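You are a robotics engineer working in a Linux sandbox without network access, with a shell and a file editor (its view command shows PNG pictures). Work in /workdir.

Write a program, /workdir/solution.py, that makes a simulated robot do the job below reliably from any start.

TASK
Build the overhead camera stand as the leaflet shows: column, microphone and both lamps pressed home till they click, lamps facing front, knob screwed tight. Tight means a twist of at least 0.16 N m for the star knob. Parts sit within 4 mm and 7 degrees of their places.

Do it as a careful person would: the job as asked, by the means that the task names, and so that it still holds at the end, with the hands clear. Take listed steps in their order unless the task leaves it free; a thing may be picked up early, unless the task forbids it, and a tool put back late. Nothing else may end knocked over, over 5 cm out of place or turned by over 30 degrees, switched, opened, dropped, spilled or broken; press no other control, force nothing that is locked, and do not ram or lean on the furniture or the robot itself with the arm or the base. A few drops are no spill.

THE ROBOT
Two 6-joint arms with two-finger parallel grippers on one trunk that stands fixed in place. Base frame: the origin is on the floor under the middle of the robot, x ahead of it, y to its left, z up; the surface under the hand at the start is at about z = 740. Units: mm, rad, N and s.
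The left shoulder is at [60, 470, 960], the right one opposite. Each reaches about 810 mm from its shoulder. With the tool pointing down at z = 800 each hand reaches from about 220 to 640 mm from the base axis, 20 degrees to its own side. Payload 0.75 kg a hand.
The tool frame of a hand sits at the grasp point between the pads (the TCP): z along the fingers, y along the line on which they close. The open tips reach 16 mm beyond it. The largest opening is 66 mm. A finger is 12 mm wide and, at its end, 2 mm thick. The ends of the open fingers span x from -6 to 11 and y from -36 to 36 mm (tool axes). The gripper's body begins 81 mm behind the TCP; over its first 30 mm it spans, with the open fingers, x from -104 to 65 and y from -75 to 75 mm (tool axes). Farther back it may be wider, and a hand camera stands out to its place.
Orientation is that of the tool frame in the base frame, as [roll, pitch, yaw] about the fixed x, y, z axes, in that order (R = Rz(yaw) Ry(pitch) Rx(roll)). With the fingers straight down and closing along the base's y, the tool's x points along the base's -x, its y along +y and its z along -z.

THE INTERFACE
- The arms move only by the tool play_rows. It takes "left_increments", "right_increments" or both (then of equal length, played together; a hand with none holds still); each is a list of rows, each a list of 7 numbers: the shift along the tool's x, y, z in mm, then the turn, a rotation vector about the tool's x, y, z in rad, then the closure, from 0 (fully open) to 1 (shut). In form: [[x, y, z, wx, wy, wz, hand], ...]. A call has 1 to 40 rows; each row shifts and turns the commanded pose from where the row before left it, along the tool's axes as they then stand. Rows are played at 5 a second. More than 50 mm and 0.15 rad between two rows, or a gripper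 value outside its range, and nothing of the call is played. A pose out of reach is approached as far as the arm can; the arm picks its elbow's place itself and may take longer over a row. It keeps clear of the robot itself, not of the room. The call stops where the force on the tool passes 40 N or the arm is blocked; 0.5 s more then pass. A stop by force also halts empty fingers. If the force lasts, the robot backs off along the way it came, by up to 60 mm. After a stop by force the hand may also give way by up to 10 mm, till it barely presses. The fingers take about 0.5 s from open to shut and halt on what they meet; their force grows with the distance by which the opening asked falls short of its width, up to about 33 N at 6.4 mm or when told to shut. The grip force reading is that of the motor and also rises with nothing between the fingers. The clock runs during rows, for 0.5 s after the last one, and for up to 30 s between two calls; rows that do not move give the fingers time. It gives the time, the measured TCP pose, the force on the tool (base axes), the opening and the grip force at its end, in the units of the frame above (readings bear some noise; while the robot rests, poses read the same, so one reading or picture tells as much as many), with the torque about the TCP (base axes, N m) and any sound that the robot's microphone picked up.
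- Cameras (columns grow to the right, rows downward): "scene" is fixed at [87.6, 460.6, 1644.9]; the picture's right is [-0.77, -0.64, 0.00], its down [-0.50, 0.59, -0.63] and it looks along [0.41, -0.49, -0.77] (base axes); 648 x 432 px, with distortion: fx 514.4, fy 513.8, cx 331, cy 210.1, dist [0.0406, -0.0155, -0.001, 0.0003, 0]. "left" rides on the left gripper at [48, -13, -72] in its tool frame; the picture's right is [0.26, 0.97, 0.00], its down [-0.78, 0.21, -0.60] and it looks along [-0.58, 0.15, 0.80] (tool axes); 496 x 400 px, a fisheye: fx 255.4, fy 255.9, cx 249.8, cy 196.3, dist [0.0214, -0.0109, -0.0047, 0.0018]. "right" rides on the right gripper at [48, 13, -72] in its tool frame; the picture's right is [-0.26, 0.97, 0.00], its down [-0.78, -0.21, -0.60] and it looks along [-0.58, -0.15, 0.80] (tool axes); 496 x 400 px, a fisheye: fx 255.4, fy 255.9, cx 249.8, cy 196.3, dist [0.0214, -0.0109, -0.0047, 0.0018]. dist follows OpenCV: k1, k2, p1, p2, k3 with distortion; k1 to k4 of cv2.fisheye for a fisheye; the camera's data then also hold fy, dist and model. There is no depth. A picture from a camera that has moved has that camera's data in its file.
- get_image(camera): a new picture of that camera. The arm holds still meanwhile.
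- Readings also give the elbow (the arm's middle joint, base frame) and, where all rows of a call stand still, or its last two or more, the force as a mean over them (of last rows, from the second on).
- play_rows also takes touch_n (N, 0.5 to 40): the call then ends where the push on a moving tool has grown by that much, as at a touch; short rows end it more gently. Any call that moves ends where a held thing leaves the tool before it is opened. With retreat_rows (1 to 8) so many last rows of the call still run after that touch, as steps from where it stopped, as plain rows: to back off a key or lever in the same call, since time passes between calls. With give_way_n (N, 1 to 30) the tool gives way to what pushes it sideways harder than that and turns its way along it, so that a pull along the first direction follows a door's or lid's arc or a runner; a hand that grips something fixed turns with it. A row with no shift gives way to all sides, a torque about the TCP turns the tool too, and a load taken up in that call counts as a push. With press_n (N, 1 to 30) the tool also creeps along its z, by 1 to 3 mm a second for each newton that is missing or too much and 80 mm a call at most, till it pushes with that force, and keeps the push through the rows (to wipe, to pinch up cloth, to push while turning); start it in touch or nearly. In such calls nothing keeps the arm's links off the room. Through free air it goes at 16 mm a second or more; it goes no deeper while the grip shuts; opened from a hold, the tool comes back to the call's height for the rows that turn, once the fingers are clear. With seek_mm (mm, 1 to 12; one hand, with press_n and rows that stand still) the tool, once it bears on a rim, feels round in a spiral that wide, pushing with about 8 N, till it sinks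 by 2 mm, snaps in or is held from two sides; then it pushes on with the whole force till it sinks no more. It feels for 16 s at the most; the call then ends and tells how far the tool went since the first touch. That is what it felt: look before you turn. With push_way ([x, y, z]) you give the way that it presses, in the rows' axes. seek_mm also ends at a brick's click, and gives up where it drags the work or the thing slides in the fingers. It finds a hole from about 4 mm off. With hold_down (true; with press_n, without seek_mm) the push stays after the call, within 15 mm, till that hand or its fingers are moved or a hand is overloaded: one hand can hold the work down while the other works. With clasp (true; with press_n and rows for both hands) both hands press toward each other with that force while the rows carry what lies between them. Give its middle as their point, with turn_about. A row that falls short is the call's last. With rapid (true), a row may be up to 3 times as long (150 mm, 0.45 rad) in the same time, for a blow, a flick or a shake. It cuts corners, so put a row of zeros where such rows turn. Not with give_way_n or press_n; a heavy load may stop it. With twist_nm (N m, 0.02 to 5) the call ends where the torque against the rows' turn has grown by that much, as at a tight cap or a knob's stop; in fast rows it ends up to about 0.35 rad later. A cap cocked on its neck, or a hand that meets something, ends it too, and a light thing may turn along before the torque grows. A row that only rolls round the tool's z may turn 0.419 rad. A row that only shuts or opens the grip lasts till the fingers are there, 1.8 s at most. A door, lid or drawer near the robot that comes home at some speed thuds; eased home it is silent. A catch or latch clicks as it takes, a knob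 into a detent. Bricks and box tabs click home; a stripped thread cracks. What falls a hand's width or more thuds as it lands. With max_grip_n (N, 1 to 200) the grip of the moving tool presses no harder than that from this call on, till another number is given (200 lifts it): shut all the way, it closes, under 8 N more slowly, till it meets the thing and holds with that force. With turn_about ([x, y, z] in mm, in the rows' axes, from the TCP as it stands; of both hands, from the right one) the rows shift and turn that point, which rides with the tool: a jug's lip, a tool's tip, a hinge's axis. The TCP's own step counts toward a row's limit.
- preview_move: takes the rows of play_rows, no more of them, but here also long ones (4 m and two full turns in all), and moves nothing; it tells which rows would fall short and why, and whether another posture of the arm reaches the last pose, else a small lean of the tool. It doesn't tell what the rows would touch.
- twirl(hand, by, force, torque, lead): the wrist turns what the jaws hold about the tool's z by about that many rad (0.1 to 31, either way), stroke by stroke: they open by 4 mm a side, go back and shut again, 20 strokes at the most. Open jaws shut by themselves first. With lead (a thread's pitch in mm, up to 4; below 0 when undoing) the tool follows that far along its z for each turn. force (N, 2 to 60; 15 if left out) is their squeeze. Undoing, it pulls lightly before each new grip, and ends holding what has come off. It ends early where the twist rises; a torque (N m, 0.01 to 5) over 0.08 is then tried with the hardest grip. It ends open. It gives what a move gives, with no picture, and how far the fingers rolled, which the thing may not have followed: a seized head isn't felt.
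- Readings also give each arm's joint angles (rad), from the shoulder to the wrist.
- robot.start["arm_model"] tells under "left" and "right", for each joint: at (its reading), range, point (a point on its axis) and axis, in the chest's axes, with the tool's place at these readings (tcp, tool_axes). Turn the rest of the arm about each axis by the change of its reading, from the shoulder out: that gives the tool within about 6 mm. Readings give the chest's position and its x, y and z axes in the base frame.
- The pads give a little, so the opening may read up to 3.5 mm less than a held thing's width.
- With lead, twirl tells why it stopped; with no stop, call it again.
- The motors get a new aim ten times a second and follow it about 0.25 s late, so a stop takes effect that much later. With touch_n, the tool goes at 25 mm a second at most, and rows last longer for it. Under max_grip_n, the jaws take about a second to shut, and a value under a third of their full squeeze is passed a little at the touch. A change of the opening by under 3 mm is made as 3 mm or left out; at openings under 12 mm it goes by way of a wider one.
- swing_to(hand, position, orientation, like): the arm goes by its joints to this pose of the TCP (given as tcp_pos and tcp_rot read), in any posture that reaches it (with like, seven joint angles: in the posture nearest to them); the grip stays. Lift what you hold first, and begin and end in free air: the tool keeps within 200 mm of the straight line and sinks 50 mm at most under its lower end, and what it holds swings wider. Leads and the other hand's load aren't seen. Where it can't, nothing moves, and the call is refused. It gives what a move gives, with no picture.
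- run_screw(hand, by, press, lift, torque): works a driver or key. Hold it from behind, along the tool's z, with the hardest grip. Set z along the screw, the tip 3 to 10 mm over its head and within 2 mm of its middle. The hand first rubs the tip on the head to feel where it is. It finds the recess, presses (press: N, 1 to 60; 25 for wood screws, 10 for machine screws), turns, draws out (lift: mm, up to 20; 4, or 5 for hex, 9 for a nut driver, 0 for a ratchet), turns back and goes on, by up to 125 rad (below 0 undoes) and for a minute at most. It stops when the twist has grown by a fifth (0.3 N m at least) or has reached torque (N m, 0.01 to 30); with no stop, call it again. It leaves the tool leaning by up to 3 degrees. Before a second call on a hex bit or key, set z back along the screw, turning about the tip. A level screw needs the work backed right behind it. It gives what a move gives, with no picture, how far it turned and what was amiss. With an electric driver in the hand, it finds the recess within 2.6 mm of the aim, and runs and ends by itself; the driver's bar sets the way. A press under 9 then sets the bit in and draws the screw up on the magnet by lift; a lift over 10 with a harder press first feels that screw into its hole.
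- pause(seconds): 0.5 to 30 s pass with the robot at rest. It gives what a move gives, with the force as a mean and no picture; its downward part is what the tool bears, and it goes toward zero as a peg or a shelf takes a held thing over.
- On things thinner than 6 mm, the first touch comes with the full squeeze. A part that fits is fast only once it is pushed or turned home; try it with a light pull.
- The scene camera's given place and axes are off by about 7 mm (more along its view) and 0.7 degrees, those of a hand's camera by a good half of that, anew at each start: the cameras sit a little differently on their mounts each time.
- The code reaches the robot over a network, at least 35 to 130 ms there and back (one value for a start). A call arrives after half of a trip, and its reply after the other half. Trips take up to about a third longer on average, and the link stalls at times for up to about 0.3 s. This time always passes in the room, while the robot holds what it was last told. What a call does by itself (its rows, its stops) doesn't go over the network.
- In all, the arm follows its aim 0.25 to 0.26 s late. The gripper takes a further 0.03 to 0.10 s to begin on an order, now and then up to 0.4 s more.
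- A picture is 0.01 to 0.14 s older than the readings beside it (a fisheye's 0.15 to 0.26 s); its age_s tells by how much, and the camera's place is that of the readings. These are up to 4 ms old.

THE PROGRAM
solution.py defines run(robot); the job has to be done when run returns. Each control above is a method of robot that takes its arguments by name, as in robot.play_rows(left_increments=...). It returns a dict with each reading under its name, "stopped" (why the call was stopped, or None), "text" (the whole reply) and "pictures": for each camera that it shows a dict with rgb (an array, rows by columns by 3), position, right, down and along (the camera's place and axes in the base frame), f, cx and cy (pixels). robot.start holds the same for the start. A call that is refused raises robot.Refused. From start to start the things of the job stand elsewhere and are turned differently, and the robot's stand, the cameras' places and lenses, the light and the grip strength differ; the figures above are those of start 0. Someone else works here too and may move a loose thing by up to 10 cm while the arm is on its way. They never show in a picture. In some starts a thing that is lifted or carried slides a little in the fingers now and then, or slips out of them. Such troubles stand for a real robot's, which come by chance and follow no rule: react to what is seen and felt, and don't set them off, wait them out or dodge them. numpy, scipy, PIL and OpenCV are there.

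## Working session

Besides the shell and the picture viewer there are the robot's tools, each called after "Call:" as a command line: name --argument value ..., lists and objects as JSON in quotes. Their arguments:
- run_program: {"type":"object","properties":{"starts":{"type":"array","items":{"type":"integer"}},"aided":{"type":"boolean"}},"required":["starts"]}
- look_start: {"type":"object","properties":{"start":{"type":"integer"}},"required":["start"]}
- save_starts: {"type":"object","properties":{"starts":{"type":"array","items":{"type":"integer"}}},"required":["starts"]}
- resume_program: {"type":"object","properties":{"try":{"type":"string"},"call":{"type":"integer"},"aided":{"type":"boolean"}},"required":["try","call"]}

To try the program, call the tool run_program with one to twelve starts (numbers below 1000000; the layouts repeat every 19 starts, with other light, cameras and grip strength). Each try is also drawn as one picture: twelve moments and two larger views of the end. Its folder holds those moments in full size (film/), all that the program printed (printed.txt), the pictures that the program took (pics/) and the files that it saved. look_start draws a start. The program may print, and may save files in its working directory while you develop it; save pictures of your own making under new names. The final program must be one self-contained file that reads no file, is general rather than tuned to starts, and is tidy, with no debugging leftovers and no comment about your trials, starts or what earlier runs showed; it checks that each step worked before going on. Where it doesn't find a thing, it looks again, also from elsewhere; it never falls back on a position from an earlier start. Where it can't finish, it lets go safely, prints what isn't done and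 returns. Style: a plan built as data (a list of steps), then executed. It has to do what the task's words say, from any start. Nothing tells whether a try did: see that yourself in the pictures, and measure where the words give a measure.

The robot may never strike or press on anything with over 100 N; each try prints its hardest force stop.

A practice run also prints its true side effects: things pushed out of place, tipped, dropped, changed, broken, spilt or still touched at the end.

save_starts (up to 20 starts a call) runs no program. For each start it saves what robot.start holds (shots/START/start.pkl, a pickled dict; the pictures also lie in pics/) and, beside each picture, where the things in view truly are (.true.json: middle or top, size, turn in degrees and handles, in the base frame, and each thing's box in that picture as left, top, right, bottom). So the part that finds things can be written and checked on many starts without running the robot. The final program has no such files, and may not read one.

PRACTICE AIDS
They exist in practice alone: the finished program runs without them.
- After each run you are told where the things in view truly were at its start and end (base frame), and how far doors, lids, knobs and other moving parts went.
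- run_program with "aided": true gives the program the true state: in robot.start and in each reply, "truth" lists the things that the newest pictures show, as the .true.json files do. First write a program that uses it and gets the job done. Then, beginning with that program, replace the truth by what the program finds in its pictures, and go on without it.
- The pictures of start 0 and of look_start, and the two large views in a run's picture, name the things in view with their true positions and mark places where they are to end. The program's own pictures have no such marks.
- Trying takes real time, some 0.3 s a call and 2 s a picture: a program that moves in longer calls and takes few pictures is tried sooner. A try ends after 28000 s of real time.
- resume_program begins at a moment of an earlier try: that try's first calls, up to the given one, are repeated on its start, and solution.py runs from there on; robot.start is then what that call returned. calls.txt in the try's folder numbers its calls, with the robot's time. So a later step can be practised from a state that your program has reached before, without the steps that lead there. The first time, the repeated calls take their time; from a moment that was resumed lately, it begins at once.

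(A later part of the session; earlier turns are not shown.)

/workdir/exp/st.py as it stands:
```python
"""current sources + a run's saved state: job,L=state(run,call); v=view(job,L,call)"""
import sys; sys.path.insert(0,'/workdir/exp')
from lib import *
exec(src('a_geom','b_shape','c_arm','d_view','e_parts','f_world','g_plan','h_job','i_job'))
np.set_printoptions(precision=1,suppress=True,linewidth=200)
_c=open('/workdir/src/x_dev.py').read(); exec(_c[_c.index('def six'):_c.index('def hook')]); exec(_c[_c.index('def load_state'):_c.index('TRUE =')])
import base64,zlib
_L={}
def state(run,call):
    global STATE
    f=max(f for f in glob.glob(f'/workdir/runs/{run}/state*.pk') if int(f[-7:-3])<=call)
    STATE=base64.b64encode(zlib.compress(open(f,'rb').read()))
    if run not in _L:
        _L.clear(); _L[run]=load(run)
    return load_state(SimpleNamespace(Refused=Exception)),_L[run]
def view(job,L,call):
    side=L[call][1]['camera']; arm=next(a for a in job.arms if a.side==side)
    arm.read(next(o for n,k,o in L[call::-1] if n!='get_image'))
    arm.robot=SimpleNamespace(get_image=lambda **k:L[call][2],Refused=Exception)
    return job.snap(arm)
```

View /workdir/tmp/m.png

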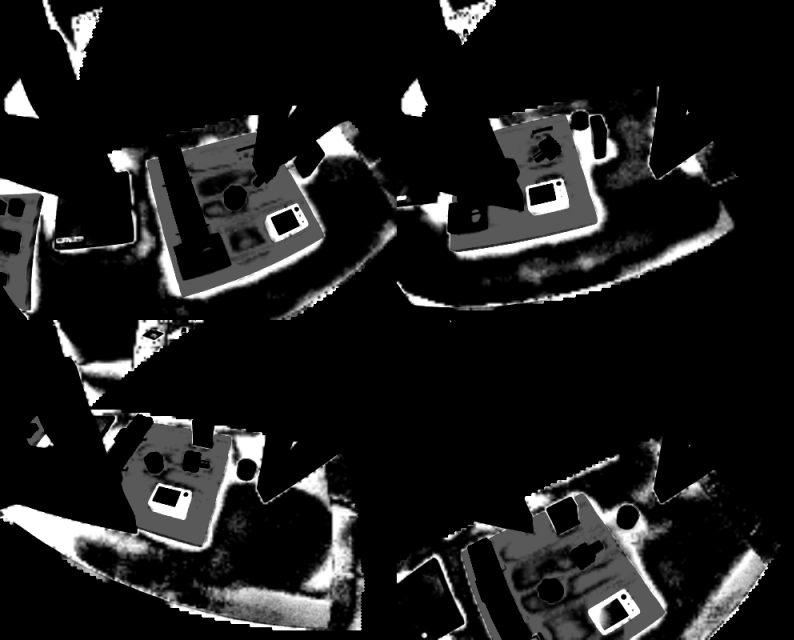

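```bash
cd /workdir; ls; wc -l src/*
```

```text
__pycache__
build.sh
dev.sh
exp
mont.py
nt.sh
pics
runs
shots
solution.py
src
start0
tmp
vers
    97 src/a_geom.py
   216 src/b_shape.py
   222 src/c_arm.py
   294 src/d_view.py
    31 src/e1.py
    23 src/e2.py
   171 src/e_parts.py
   284 src/f_world.py
   240 src/g_plan.py
   307 src/h_job.py
   405 src/i_job.py
   195 src/x_dev.py
     2 src/y_state.py
    35 src/z_exp.py
  2522 total
```

```bash
cd /workdir; cat src/d_view.py
```

```text
# ---------------------------------------------------------------- pictures
GREYS = ('metal', 'white')


class View:
    """One picture, its lens, and the camera's pose as far as it is known."""

    def __init__(self, picture):
        self.rgb = np.asarray(picture['rgb'])
        self.height, self.width = self.rgb.shape[:2]
        self.focal = np.array([picture['f'], picture.get('fy', picture['f'])], float)
        self.centre = np.array([picture['cx'], picture['cy']], float)
        self.dist = np.array(picture.get('dist', np.zeros(5)), float)
        self.fisheye = picture.get('model') == 'fisheye'
        axes = np.array([picture[k] for k in ('right', 'down', 'along')], float).T
        self.T = pose(picture['position'], Rotation.from_matrix(axes).as_matrix())
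        self.smooth = cv2.GaussianBlur(self.rgb.astype(np.float32), (0, 0), 0.7)
        self.free = np.zeros((self.height, self.width), np.uint8)
        self.free[3:-3, 3:-3] = 1
        if self.fisheye:
            v, u = np.indices(self.free.shape)
            self.free[np.hypot(u - self.centre[0], v - self.centre[1]) > 1.03 * self.focal[0]] = 0

    def pixels(self, points):
        """Pixels of points in the outer frame."""
        x = (np.asarray(points, float) - self.T[:3, 3]) @ self.T[:3, :3]
        k = self.dist
        if self.fisheye:
            r = np.maximum(np.hypot(x[..., 0], x[..., 1]), 1e-9)
            t = np.minimum(np.arctan2(r, x[..., 2]), 1.6)
            s = t * t
            xy = x[..., :2] * (t * (1 + s * (k[0] + s * (k[1] + s * (k[2] + s * k[3])))) / r)[..., None]
        else:
            a, b = np.moveaxis(np.clip(x[..., :2] / np.maximum(x[..., 2:], 1e-3), -1.2, 1.2), -1, 0)
            s = a * a + b * b
            g = 1 + s * (k[0] + s * (k[1] + s * k[4]))
            xy = np.stack([a * g + 2 * k[2] * a * b + k[3] * (s + 2 * a * a),
                           b * g + k[2] * (s + 2 * b * b) + 2 * k[3] * a * b], -1)
        return xy * self.focal + self.centre

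    def rays(self, pixels):
        xy = (np.asarray(pixels, float).reshape(-1, 2) - self.centre) / self.focal
        k = self.dist
        if self.fisheye:
            r = np.maximum(np.linalg.norm(xy, axis=1), 1e-9)
            t = r
            for _ in range(4):
                s = t * t
                t = r / (1 + s * (k[0] + s * (k[1] + s * (k[2] + s * k[3]))))
            x = np.c_[xy * (np.sin(t) / r)[:, None], np.cos(t)]
        else:
            x = unit(np.c_[cv2.undistortPoints(xy[:, None], np.eye(3), k)[:, 0], np.ones(len(xy))])
        return x @ self.T[:3, :3].T

    def on_level(self, pixels, z):
        d = self.rays(pixels)
        return self.T[:3, 3] + d * ((z - self.T[2, 3]) / np.minimum(d[:, 2], -1e-3))[:, None]

    def at(self, image, uv):
        """An image's values at these pixels, zero outside."""
        u, v = np.rint(uv[..., 0]).astype(int), np.rint(uv[..., 1]).astype(int)
        inside = (u >= 0) & (u < self.width) & (v >= 0) & (v < self.height)
        values = image[np.clip(v, 0, self.height - 1), np.clip(u, 0, self.width - 1)]
        return values * (inside if values.ndim == inside.ndim else inside[..., None])

    def sort_colours(self, cast=None):
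        """Rate each pixel for each paint, against the table's grey. Gives the camera's colour cast."""
        log = np.log(self.smooth + 2)
        uv = np.mgrid[0:self.width:6, 0:self.height:6].reshape(2, -1).T
        spots = self.at(log, uv[(self.at(self.free, uv) > 0) & (self.rays(uv)[:, 2] < -0.25)])
        spots = spots if len(spots) > 50 else log[self.free > 0]
        spots = spots[spots[:, 1] > np.percentile(spots[:, 1], 88) - 0.42]
        if cast is None:
            tint = spots - spots[:, 1:2]
            cast = np.median(tint[tint[:, 2] > np.percentile(tint[:, 2], 45)], axis=0)
        log -= np.float32(cast + np.median(spots[:, 1]))
        a, b, light = log[..., 0] - log[..., 1], log[..., 2] - log[..., 1], log[..., 1]
        hue, vivid = np.degrees(np.arctan2(-b, a)), np.hypot(a, b)
        warm = ramp(0.5 * a - 0.85 * b, 0.10, 0.17)
        grey = ramp(vivid, 0.3, 0.2) * (1 - warm)
        plain = np.clip(np.dstack([400 * a, 400 * b, 200 * light])[::3, ::3] + 128, 0, 255).astype(np.uint8)
        odd = cv2.absdiff(plain, cv2.medianBlur(plain, 31)).max(2)
        paints = dict(wood=warm * ramp(vivid, 0.62, 0.48) * ramp(hue, 30, 42) * ramp(light, -0.9, -0.6),
                      yellow=ramp(vivid, 0.42, 0.6) * ramp(np.abs(hue - 78), 19, 13),
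                      orange=ramp(vivid, 0.34, 0.5) * ramp(np.abs(hue - 44), 19, 13),
                      red=ramp(vivid, 0.25, 0.45) * ramp(np.abs(hue - 6), 24, 15),
                      teal=ramp(-a, 0.12, 0.3) * ramp(np.abs(b), 0.32, 0.2),
                      dark=ramp(light, -0.25, -0.5) * ramp(vivid, 0.55, 0.4),
                      metal=np.maximum(grey, 0.35 * ramp(vivid, 0.4, 0.3)) * ramp(light, -0.95, -0.6),
                      white=np.maximum(grey, 0.35 * ramp(vivid, 0.4, 0.3)) * ramp(light, -0.7, -0.35),
                      light=ramp(light, -0.75, -0.4),
                      odd=cv2.resize(ramp(odd, 8, 24), (self.width, self.height)))
        self.paints = {name: (255 * rating).astype(np.uint8) for name, rating in paints.items()}
        return cast

    def silhouette(self):
        """A copy that shows only the wood, without the gaps that the parts leave in it."""
        view = copy(self)
        wood = cv2.morphologyEx(self.paints['wood'] * self.free, cv2.MORPH_OPEN, disc(5))
        wood = cv2.morphologyEx(wood, cv2.MORPH_CLOSE, disc(45))
        view.smooth = cv2.GaussianBlur(np.dstack([wood] * 3).astype(np.float32), (0, 0), 1.2)
        view.paints = dict(self.paints, wood=wood)
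        return view

    def border(self, solid, T):
        """The outline, in pixels, of the box round a solid."""
        corners = carry(T, list(product(*zip(solid.lo, solid.hi))))
        if (carry(inv(self.T), corners)[:, 2] < 3).any():
            return None
        share = np.linspace(0, 1, 5)[:, None]
        points = np.vstack([a + share * (b - a) for a, b in rim(corners, self.T)])
        return np.rint(self.pixels(points)).astype(np.int32)

    def unexplained(self, paint, bodies):
        """The pixels of a paint that stand out and belong to none of these bodies."""
        rating = self.paints[paint].copy()
        if paint in GREYS:
            rating = cv2.multiply(rating, self.paints['odd'], scale=1 / 255)
        alike = GREYS if paint in GREYS else (paint,)
        for shape, T in bodies:
            for solid in shape.solids:
                border = self.border(solid, T) if solid.paint in alike else None
                if border is not None:
                    cv2.fillPoly(rating, [border], 0)
                    cv2.polylines(rating, [border], True, 0, 3)
        return rating

    def colours(self, shape, T, others):
        """How well the picture's colours bear out a shape, from 0 to 1."""
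        uv = self.pixels(carry(T, shape.corners))
        lo, hi = uv.min(0), uv.max(0)
        lo, hi = np.maximum(lo - 0.15 * (hi - lo), 0), np.minimum(hi + 0.15 * (hi - lo), self.free.shape[::-1])
        uv = np.mgrid[lo[0]:hi[0]:28j, lo[1]:hi[1]:28j].reshape(2, -1).T
        uv = uv[self.at(self.free, uv) > 0]
        eye, rays = self.T[:3, 3], self.rays(uv)
        depth = shape.hit(carry(inv(T), eye), rays @ T[:3, :3])
        inside = np.isfinite(depth.min(0))
        shown = inside & ~self.hidden(eye + rays * np.minimum(depth.min(0), 1e4)[:, None], others)
        agree, count = 0.0, 0.0
        for i, solid in enumerate(shape.solids):
            if solid.paint:
                own = uv[shown & (depth.argmin(0) == i)]
                agree, count = agree + self.at(self.paints[solid.paint], own).sum() / 255, count + len(own)
        paint = shape.solids[0].paint
        spill = 0 if paint in GREYS else self.at(self.unexplained(paint, others), uv[~inside]).sum() / 255
        return float(agree / max(count, 1)), float(spill / max(count, 1))

    def hidden(self, points, bodies, slack=1.2):
        """Which points lie behind one of the bodies, given as (shape, pose)."""
        eye = self.T[:3, 3]
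        rays = points - eye
        reach = 1 - slack / np.linalg.norm(rays, axis=1)
        out = np.zeros(len(points), bool)
        for shape, T in bodies:
            if shape.solids and len(points):
                out |= shape.hit(carry(inv(T), eye), rays @ T[:3, :3]).min(0) < reach
        return out

    def in_line(self, shape, T, bodies):
        """Those of the bodies that may stand between the camera and a shape."""
        def cone(shape, T):
            sight = carry(T, shape.bounds.mean(0)) - self.T[:3, 3]
            return unit(sight), np.arcsin(shape.size / 2 / norm(sight)) if norm(sight) > shape.size / 2 else np.pi
        if not shape.solids:
            return []
        sight, width = cone(shape, T)
        return [body for body in bodies for other, extra in [cone(*body)]
                if np.arccos(np.clip(sight @ other, -1, 1)) < width + extra]

    def marks(self, shape, T, others=(), spacing=3.5):
        """The points of a shape's lines that this picture shows."""
        rows = shape.outline(carry(inv(T), self.T[:3, 3]))
        index = np.nonzero(rows[:, 9] > 0)[0]
        rows = rows[index]
        X = carry(T, rows[:, :3])
        uv = self.pixels(X)
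        step = self.pixels(X + 0.5 * rows[:, 3:6] @ T[:3, :3].T) - uv
        pitch = 2 * np.linalg.norm(step, axis=1) * shape.pitch
        stride = np.clip(np.rint(spacing / np.maximum(pitch, 0.1)), 1, 8).astype(int)
        keep = index % stride == 0
        keep[keep] = ~self.hidden(carry(T, rows[keep, 6:9]), [(shape, T)])
        whole = (rows[keep, 9] * stride[keep]).sum()
        keep &= self.at(self.free, uv) > 0
        keep[keep] = ~self.hidden(X[keep], others)
        X, uv, normal = X[keep], uv[keep], unit(step[keep])[:, ::-1] * [-1, 1]
        pull = np.stack([((self.pixels(X + 0.01 * e) - uv) * normal).sum(1) * 100 for e in np.eye(3)], 1)
        return SimpleNamespace(uv=uv, normal=normal, weight=rows[keep, 9], line=rows[keep, 10].astype(int),
                               share=(rows[keep, 9] * stride[keep]).sum() / max(whole, 1e-6),
                               scale=np.linalg.norm(pull, axis=1), pull=np.c_[pull, np.cross(X - T[:3, 3], pull)])

    def edges(self, marks, reach):
        """Offsets along each mark's normal, and how strong an edge lies at each."""
        d = np.arange(-reach - 1, reach + 1.01, 0.5)
        spots = (marks.uv[:, None] + d[None, :, None] * marks.normal[:, None]).astype(np.float32)
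        along = (marks.normal[:, None, ::-1] * [1, -1]).astype(np.float32)
        colour = sum(cv2.remap(self.smooth, spots + s * along, None, cv2.INTER_LINEAR,
                               borderMode=cv2.BORDER_REPLICATE) for s in (-1.2, 0, 1.2)) / 3
        slope = (colour[:, 2:] - colour[:, :-2]) / np.sqrt(colour[:, 1:-1].mean(2, keepdims=True) + 12)
        total, count = slope.copy(), np.ones(len(slope))
        same = (marks.line[1:] == marks.line[:-1]) & (np.linalg.norm(np.diff(marks.uv, axis=0), axis=1) < 9)
        total[1:] += slope[:-1] * same[:, None, None]
        total[:-1] += slope[1:] * same[:, None, None]
        count[1:] += same
        count[:-1] += same
        slope = total / count[:, None, None]
        grey = slope.mean(2, keepdims=True)
        strength = np.sqrt(grey[..., 0] ** 2 + 2.0 * ((slope - grey) ** 2).mean(2))
        strength *= self.at(self.free, spots[:, 1:-1])
        a, b, c = strength[:, :-2], strength[:, 1:-1], strength[:, 2:]
        peak = (b > a) & (b >= c) & (a > 0) & (c > 0)
        return d[2:-2] + peak * 0.25 * (a - c) / np.minimum(a - 2 * b + c, -1e-6), peak * b

    def match(self, marks, width):
        """For each mark the offset of the likeliest edge, and how clear that edge is (0 to 1)."""
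        d, strength = self.edges(marks, np.ceil(2.2 * width + 1))
        clear = clearness(strength)
        best = np.argmax(clear * strength ** 0.3 * np.exp(-0.5 * (d / width) ** 2), axis=1)
        rows = np.arange(len(d))
        return d[rows, best], clear[rows, best]

    def scan(self, marks, cover, rng):
        """Of the nudges that a covariance allows, the one that lays most marks on edges."""
        width = np.sqrt(((marks.pull @ cover) * marks.pull).sum(1)).mean()
        reach = np.ceil(min(3 * width + 3, 45))
        clear = clearness(self.edges(marks, reach)[1], 0.45).astype(np.float32)
        stiff = np.linalg.inv(cover)
        mean, rows = np.zeros(6), np.arange(len(clear))
        for blur in np.geomspace(max(1.0, width / 3), 0.8, 3):
            near = cv2.dilate(clear, np.ones((1, 2 * int(blur) + 1), np.uint8))
            near = cv2.blur(cv2.dilate(near, np.ones((1, 3), np.uint8)), (2 * int(blur) + 3, 1))
            near[:, [0, -1]] = near.mean(1, keepdims=True)
            tries = mean + rng.standard_normal((500, 6)) @ np.linalg.cholesky(cover).T
            tries[0] = mean
            at = np.clip(np.rint(2 * (tries @ marks.pull.T + reach)).astype(int), 0, near.shape[1] - 1)
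            score = near[rows, at] @ marks.weight / marks.weight.sum() - 0.004 * ((tries @ stiff) * tries).sum(1)
            best = tries[np.argsort(-score)[:20]]
            mean, cover = best[0], np.cov(best.T) + 0.02 * cover
        return mean

    def align(self, shape, start, cover, others=(), guess=None, seed=0):
        """Fit a shape to the picture's edges, from a pose known to within a covariance."""
        rng, stiff = np.random.default_rng(seed), np.linalg.inv(cover)
        T, search = start, cover
        if guess is not None:
            near = spread(3 + shape.size / 60, 50, 30, min(12, 900 / shape.size))
            T, search = guess, np.linalg.inv(stiff + np.diag(near ** -2.0))
        others = self.in_line(shape, T, others)
        for width in (0, 0, 1.8, 1.2, 1.0):
            marks = self.marks(shape, T, others)
            if len(marks.uv) < 8:
                return None
            if not width:
                if np.sqrt(((marks.pull @ search) * marks.pull).sum(1)).mean() > 1.2:
                    T, search = nudged(T, self.scan(marks, search, rng)), search / 9
                continue
            grain = 0.55 + 0.16 * marks.scale
            offset, clear = self.match(marks, width * np.median(grain) / 0.8)
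            trust = marks.weight * clear / grain ** 2 / (1 + 0.25 * np.bincount(marks.line)[marks.line])
            step, drift = np.zeros(6), gap(T, start)
            for _ in range(4):
                miss = (offset - marks.pull @ step) / grain
                weighted = marks.pull.T * trust / (1 + (miss / width) ** 2) ** 2
                knowledge = 2 * weighted @ marks.pull
                step = np.linalg.solve(knowledge + stiff, 2 * weighted @ offset - stiff @ drift)
            T = nudged(T, step)
        hit = clear * np.exp(-0.5 * ((offset - marks.pull @ step) / grain) ** 2)
        drift = gap(T, start)
        edges = float(hit @ marks.weight / marks.weight.sum())
        agree, spill = self.colours(shape, T, others) if shape.solids else (1.0, 0.0)
        return SimpleNamespace(T=T, knowledge=knowledge, edges=edges, agree=agree, spill=spill,
                               score=edges * agree, share=marks.share, count=float(marks.weight.sum()),
                               surprise=float(np.sqrt(drift @ stiff @ drift)))


def ramp(x, zero, one):
    return np.clip((np.float32(x) - zero) / (one - zero), 0, 1)


def disc(size):
    return cv2.getStructuringElement(cv2.MORPH_ELLIPSE, (size, size))


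def rim(points, camera):
    """The pairs of points between which the outline of their hull runs, seen from a camera."""
    x = carry(inv(camera), points)
    flat_view = (x[:, :2] / np.maximum(x[:, 2:], 2)).astype(np.float32)
    hull = points[cv2.convexHull(flat_view, returnPoints=False)[:, 0]]
    return list(zip(hull, np.roll(hull, -1, axis=0)))


def clearness(strength, faint=0.2):
    return strength ** 2 / (strength ** 2 + faint ** 2)
```

```bash
cd /workdir; cat src/f_world.py; cat exp/bench_find.py
```

```text
# ---------------------------------------------------------------- what is known of the bench
class Thing:
    """A part or a board. Its pose is kept relative to what carries it: a hand, a part, or nothing.
    A part that is built in has a home on its carrier, and some play there. A part whose outline is the
    same from front and back is told once its colours have shown which is which. Its origin is where it was
    picked up, its witness the arm that saw it last."""

    def __init__(self, name, kind=None):
        self.name, self.kind = name, kind or name
        self.shape = SHAPES[self.kind]
        self.parent, self.local, self.pivot = None, None, np.zeros(3)
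        self.home, self.play, self.place = None, None, np.array([450.0, 0, TABLE])
        self.told, self.origin, self.witness = False, None, None

    @property
    def known(self):
        return self.local is not None and (not isinstance(self.parent, Thing) or self.parent.known)

    @property
    def seated(self):
        return self.home is not None

    @property
    def root(self):
        return self.parent.root if isinstance(self.parent, Thing) else self

    @property
    def T(self):
        return self.local if self.parent is None else self.parent.T @ self.local

    @property
    def middle(self):
        return carry(self.T, self.shape.bounds.mean(0))


class Belief:
    """A Kalman filter over the arms' joint errors, the cameras' mounts and the things' poses."""

    def __init__(self, arms, things):
        self.arms, self.things = arms, things
        keys = [*arms, *[(arm, 'mount') for arm in arms], *things]
        self.slot = {key: slice(6 * i, 6 * i + 6) for i, key in enumerate(keys)}
        self.P = np.eye(6 * len(keys))
        self.corner, self.leaflet = np.array([190.0, -680.0]), np.array([np.inf, -np.inf])
        for arm in arms:
            self.forget(arm, np.full(6, 0.035))
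            self.forget((arm, 'mount'), spread(4.5, 4.5, 0.35, 0.35))

    def forget(self, key, sigma):
        i = self.slot[key]
        self.P[i, :], self.P[:, i] = 0, 0
        self.doubt(key, sigma)

    def doubt(self, key, sigma, pivot=None):
        """Add to the uncertainty; a pivot is the point of a thing about which it may have turned."""
        M = np.diag(sigma) if pivot is None else lever(-key.local[:3, :3] @ pivot) * sigma
        self.P[self.slot[key], self.slot[key]] += M @ M.T

    def doubt_waists(self, sigma):
        """Doubt whether the arms agree: both may be turned about their waists, each with what it has seen."""
        way = np.zeros(len(self.P))
        for arm in self.arms:
            way[self.slot[arm].start] = 1
        for t in self.things:
            if t.known and t.witness and not t.parent:
                way[self.slot[t]] = np.r_[np.cross(EZ, t.T[:3, 3] - t.witness.shoulder), EZ]
        self.P += np.outer(way, way) * (sigma / norm(self.arms[0].shoulder - self.arms[1].shoulder)) ** 2

    def put(self, thing, T, sigma, parent=None):
        thing.parent, thing.local = parent, T if parent is None else inv(parent.T) @ T
        self.forget(thing, sigma)

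    def bodies(self, *without):
        return [(t.shape, t.T) for t in self.things if t.known and t not in without]

    def aim(self, view):
        view.T = view.arm.chain(view.q + view.arm.offset)[0] @ view.arm.mount

    def effect(self, view, thing, origin):
        """How errors in the state show as a nudge of a thing (or the fingers) in front of a camera."""
        A = np.zeros((6, len(self.P)))
        tool, J = view.arm.chain(view.q + view.arm.offset)[:2]
        A[:, self.slot[view.arm, 'mount']] = -lever(origin - view.T[:3, 3]) @ np.kron(np.eye(2), tool[:3, :3])
        while isinstance(thing, Thing):
            axes = np.eye(3) if thing.parent is None else thing.parent.T[:3, :3]
            A[:, self.slot[thing]] = lever(origin - thing.T[:3, 3]) @ np.kron(np.eye(2), axes)
            thing = thing.parent
        if thing is not view.arm:
            A[:, self.slot[view.arm]] = -lever(origin - tool[:3, 3]) @ J
        return A

    def cover(self, view, thing):
        A = self.effect(view, thing, thing.T[:3, 3])
        return A @ self.P @ A.T

    def learn(self, view, thing, fit):
        """Take in a fit of a thing, or of an arm's own fingers."""
        seen = inv(view.T) @ fit.T
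        A = self.effect(view, thing, fit.T[:3, 3])
        cover = A @ self.P @ A.T
        gain = self.P @ A.T @ np.linalg.inv(cover)
        for _ in range(2):
            change = gain @ gap(view.T @ seen, thing.T)
            for arm in self.arms:
                arm.offset = arm.offset + change[self.slot[arm]]
                arm.mount = nudged(arm.mount, change[self.slot[arm, 'mount']])
            for t in self.things:
                if t.local is not None:
                    t.local = nudged(t.local, change[self.slot[t]])
            self.aim(view)
        self.P -= gain @ (cover - np.linalg.inv(np.linalg.inv(cover) + fit.knowledge)) @ gain.T
        self.P = (self.P + self.P.T) / 2

    def snapshot(self):
        return (self.P.copy(), [(a.offset, a.mount) for a in self.arms],
                [(t.parent, t.local, t.told) for t in self.things])

    def restore(self, snapshot):
        self.P = snapshot[0].copy()
        for arm, state in zip(self.arms, snapshot[1]):
            arm.offset, arm.mount = state
        for t, state in zip(self.things, snapshot[2]):
            t.parent, t.local, t.told = state

    def fit(self, view, thing, guess=None):
        """The best fit of a thing in a picture; the less is known, the more tries it gets."""
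        self.aim(view)
        cover, others, best = self.cover(view, thing), self.bodies(thing), None
        doubt = np.sqrt(np.trace(cover[:3, :3]))
        for seed in range(1 + int(min(doubt / 4, 7 if thing.kind in GROUND else 2))):
            fit = view.align(thing.shape, thing.T, cover, others, best.T if best and seed % 2 else guess, seed)
            if fit and (fit.share > 0.2 or fit.count > 40):
                fit.doubt = doubt
                best = max(best or fit, fit, key=lambda f: f.score / (1 + f.spill))
            if best and (best.edges > 0.85 or best.score < 0.15):
                break
        return best

    def see(self, view, thing, guess=None, least=0.3, share=0.0):
        """Fit a thing in a picture and learn from the fit if it is good: the wider the doubt, the better."""
        fit = self.fit(view, thing, guess)
        if fit is not None:
            sharp = fit.edges > 0.7 and fit.agree > least / 2
            fair = fit.score > least and fit.edges > 0.4 + 0.2 * ramp(fit.doubt, 4, 10) * (guess is None)
            fit.good = fit.surprise < 6 and (sharp or fair) and (fit.doubt < 12 or fit.share > share)
            if fit.good:
                self.learn(view, thing, fit)
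                thing.root.witness = view.arm
                if thing.kind in SIDED:
                    self.tell_sides(view, thing, fit)
        return fit

    def tell_sides(self, view, thing, fit):
        """Turn a thing round where its colours say so."""
        others, half_turn = view.in_line(thing.shape, thing.T, self.bodies(thing)), flat(0, 0, 0, 180)
        this, that = (view.colours(thing.shape, T, others)[0] for T in (thing.T, thing.T @ half_turn))
        if that > this + 0.08:
            thing.local, fit.score = thing.local @ half_turn, fit.edges * that
        thing.told = thing.told or abs(this - that) > 0.08

    def floor(self, points):
        """The height of the table, board or base plate under each point."""
        z = np.full(len(points), TABLE)
        for t in self.things:
            if t.kind in GROUND and t.known:
                plate = t.shape.solids[0]
                z[(np.abs(carry(inv(t.T), points)[:, :2]) < plate.half[:2]).all(1)] = TABLE + plate.hi[2]
        return z

    def telling(self, view, paint, others):
        """The pixels of a paint that nothing known explains and that lie before the table."""
        x, y, _ = view.on_level(np.mgrid[0:view.height:4, 0:view.width:4][::-1].reshape(2, -1).T, TABLE).T
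        table = (x > self.corner[0] - 10) & (y > self.corner[1] - 60)
        if paint in GREYS:
            table &= (x < self.leaflet[0] + 40) | (y > self.leaflet[1])
        table = cv2.resize(np.uint8(table.reshape(len(view.free[::4]), -1)), (view.width, view.height))
        return view.unexplained(paint, others) * table

    def guesses(self, thing, views, centre, radius, mistakes, lying, count):
        """Poses near a place, but not at some others, at which the pictures have a thing's colours."""
        cell, size = 4.0, thing.shape.size
        axes = [np.arange(max(c - radius, lo) - size / 2, min(c + radius, hi) + size / 2, cell)
                for c, lo, hi in zip(centre, self.corner, (780, 680))]
        grid = np.stack([*np.meshgrid(*axes, indexing='ij'), np.zeros([len(a) for a in axes])], -1)
        allowed = (grid[..., :2] > self.corner).all(-1)
        for place in mistakes:
            allowed &= np.linalg.norm(grid[..., :2] - place[:2], axis=-1) > 30
        level = thing.kind in GROUND
        grid[..., 2] = TABLE if level else self.floor(grid.reshape(-1, 3)).reshape(grid.shape[:2])
        core, pad = thing.shape.core(90 if level else 40), int(size / 2 / cell) + 2
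        riders = [t for t in self.things if t.root is thing and t is not thing]
        extra = [(carry(inv(thing.T) @ t.T, point), paint) for t in riders for point, paint in t.shape.core(20)]
        core += [(point, paint) for point, paint in extra if paint not in GREYS and norm(point[:2]) < size / 2]
        others = self.bodies(thing, *riders)
        for view in views:
            self.aim(view)
        ratings = {paint: [self.telling(view, paint, others) for view in views] for paint in {p for _, p in core}}
        layers = {}

        def layer(paint, height):
            if (paint, height) not in layers:
                total, seen = 0.02 * 255 * 0.3, 0.02
                for view, rating in zip(views, ratings[paint]):
                    uv = view.pixels(grid + height * EZ).astype(np.float32)
                    free = cv2.remap(view.free, uv, None, cv2.INTER_NEAREST)
                    total, seen = total + cv2.remap(rating, uv, None, cv2.INTER_LINEAR) * free, seen + free
                layers[paint, height] = np.pad(np.float32(total / seen / 255), pad)
            return layers[paint, height]

        found, fold = [], HABITS[thing.kind][0]
        for number, stance in enumerate(stances(thing.kind)):
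            if lying != (number > 0):
                continue
            period = 360 if number else 360 / fold if fold else 1
            for yaw in np.arange(0, period, 20 if size < 100 else 5):
                T = flat(0, 0, 0, yaw) @ stance
                score = np.zeros(grid.shape[:2], np.float32)
                for point, paint in core:
                    x, y, z = carry(T, point)
                    i, j = pad + round(x / cell), pad + round(y / cell)
                    score += layer(paint, 7 * int(z / 7) + 3)[i:i + score.shape[0], j:j + score.shape[1]]
                score = cv2.GaussianBlur(score, (0, 0), 0.8) * allowed / len(core)
                for _ in range(3):
                    i, j = np.unravel_index(score.argmax(), score.shape)
                    found.append((score[i, j], number, yaw, period, shifted(T, grid[i, j])))
                    score[max(i - 7, 0):i + 8, max(j - 7, 0):j + 8] = 0
        kept = []
        for score, number, yaw, period, T in sorted(found, key=lambda f: -f[0]):
            if score < 0.25 or len(kept) == count:
                break
            near = [(n, y, apart(T, other)[0]) for n, y, other in kept if apart(T, other)[0] < 40]
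            alike = any(n == number and abs(wrap(yaw - y, period)) < min(25, 2500 / size) and d < 25 for n, y, d in near)
            if len(near) < 0.7 * count and not alike:
                kept.append((number, yaw, T))
        return [T for _, _, T in kept]

    def weigh(self, thing, views, guess, parent, sigma):
        """Take a thing to be near a guessed pose, or in a place on its parent, and rate that by the pictures.
        Gives the rating and the number of marks that it rests on."""
        if parent is None:
            level = thing.kind in GROUND
            tilt = 0.1 if level else 1.5 if tilt_of(guess) < 1 else 6
            sigma = spread(25, 0.3 if level else 8, tilt, min(25, 1500 / thing.shape.size))
            thing.told = False
        self.put(thing, guess, sigma, parent)
        for view in views:
            self.aim(view)
        shown = [(v.marks(thing.shape, guess, self.bodies(thing)), v) for v in views]
        shown = sorted([(m.weight.sum() * m.share, v) for m, v in shown if m.share > 0.25], key=lambda s: -s[0])
        total, count, shares = 0.0, 1e-6, 0.0
        for i, (_, view) in enumerate(shown[:3]):
            fit = self.see(view, thing, None if i or parent else guess, least=0.15)
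            if fit is not None:
                total += fit.count * fit.score / (1 + fit.spill)
                count, shares = count + fit.count, shares + fit.share
                if total / count < 0.2:
                    break
        return total / count * min(1.0, 0.55 + 0.55 * shares), count

    def choose(self, thing, views, guesses, least, parent=None, sigma=None):
        """Settle on the best of some guesses, if the pictures bear it out. Gives its rating, or else 0."""
        before = after = self.snapshot()
        best = rating = 0.0
        for guess in guesses:
            score, count = self.weigh(thing, views, guess, parent, sigma)
            score -= 0.03 * (tilt_of(guess) > 10)
            evidence = (score - 0.25) * (1 if parent else count)
            if score > least and evidence > 1.04 * best:
                best, rating, after = evidence, score, self.snapshot()
            self.restore(before)
            if rating > 0.68 and tilt_of(guess) < 10:
                break
        self.restore(after)
        return rating

    def find(self, thing, views, centre, radius, mistakes=()):
        """Search the pictures for a thing, where it stood before and near a place. Gives the find's rating."""
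        former = [T for T in (thing.T if thing.known else None, thing.origin) if T is not None]
        guesses = [T for T in former if all(norm((T[:3, 3] - place)[:2]) > 30 for place in mistakes)]
        for way in ((False, 7), (True, 10 + 3 * len(HABITS[thing.kind][1]))):
            guesses += self.guesses(thing, views, centre, radius, mistakes, *way)
        return self.choose(thing, views, guesses, 0.33)


"""find each part without hints in the two best survey views"""
from st import *
import re
names=sys.argv[1].split(',')
for s in sys.argv[2:]:
    run=f'016_start{s}'; T=open(f'/workdir/runs/{run}/notes.txt').read()
    c=int(re.search(r'\[(\d+) \d+s\] == new base',T)[1]); job,L=state(run,int(re.search(r'\[(\d+) \d+s\] == do_fit battery',T)[1])); job.corner=job.boards['right'].T[:2,3]-[219,375]
    V=[view(job,L,i) for i in range(6,c+1) if L[i][0]=='get_image']; out=[]
    for n in names:
        p=job.parts[n]; true=p.middle; b=job.snapshot()
        W=sorted(V,key=lambda v:-(lambda m:m.weight.sum()*m.share)(v.marks(p.shape,p.T,job.bodies(p))))[:2]
        p.parent=p.local=None; t=time.time()
        r=job.find(p,W,true[:2]+[30,-20],160)
        out.append(f'{n[:9]} {r:.2f}'+(' ok' if r and norm(p.middle-true)<8 else f' BAD{p.middle if r else ""}')+f' {time.time()-t:.0f}s'); (r and norm(p.middle-true)>8) and [job.aim(v) or cv2.imwrite(f'/workdir/tmp/f_{s}_{n[:3]}{i}.jpg',overlay(v,[(p.shape,p.T)],1.0)) for i,v in enumerate(W)]; job.restore(b)
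    print(s,'; '.join(out),flush=True)
```

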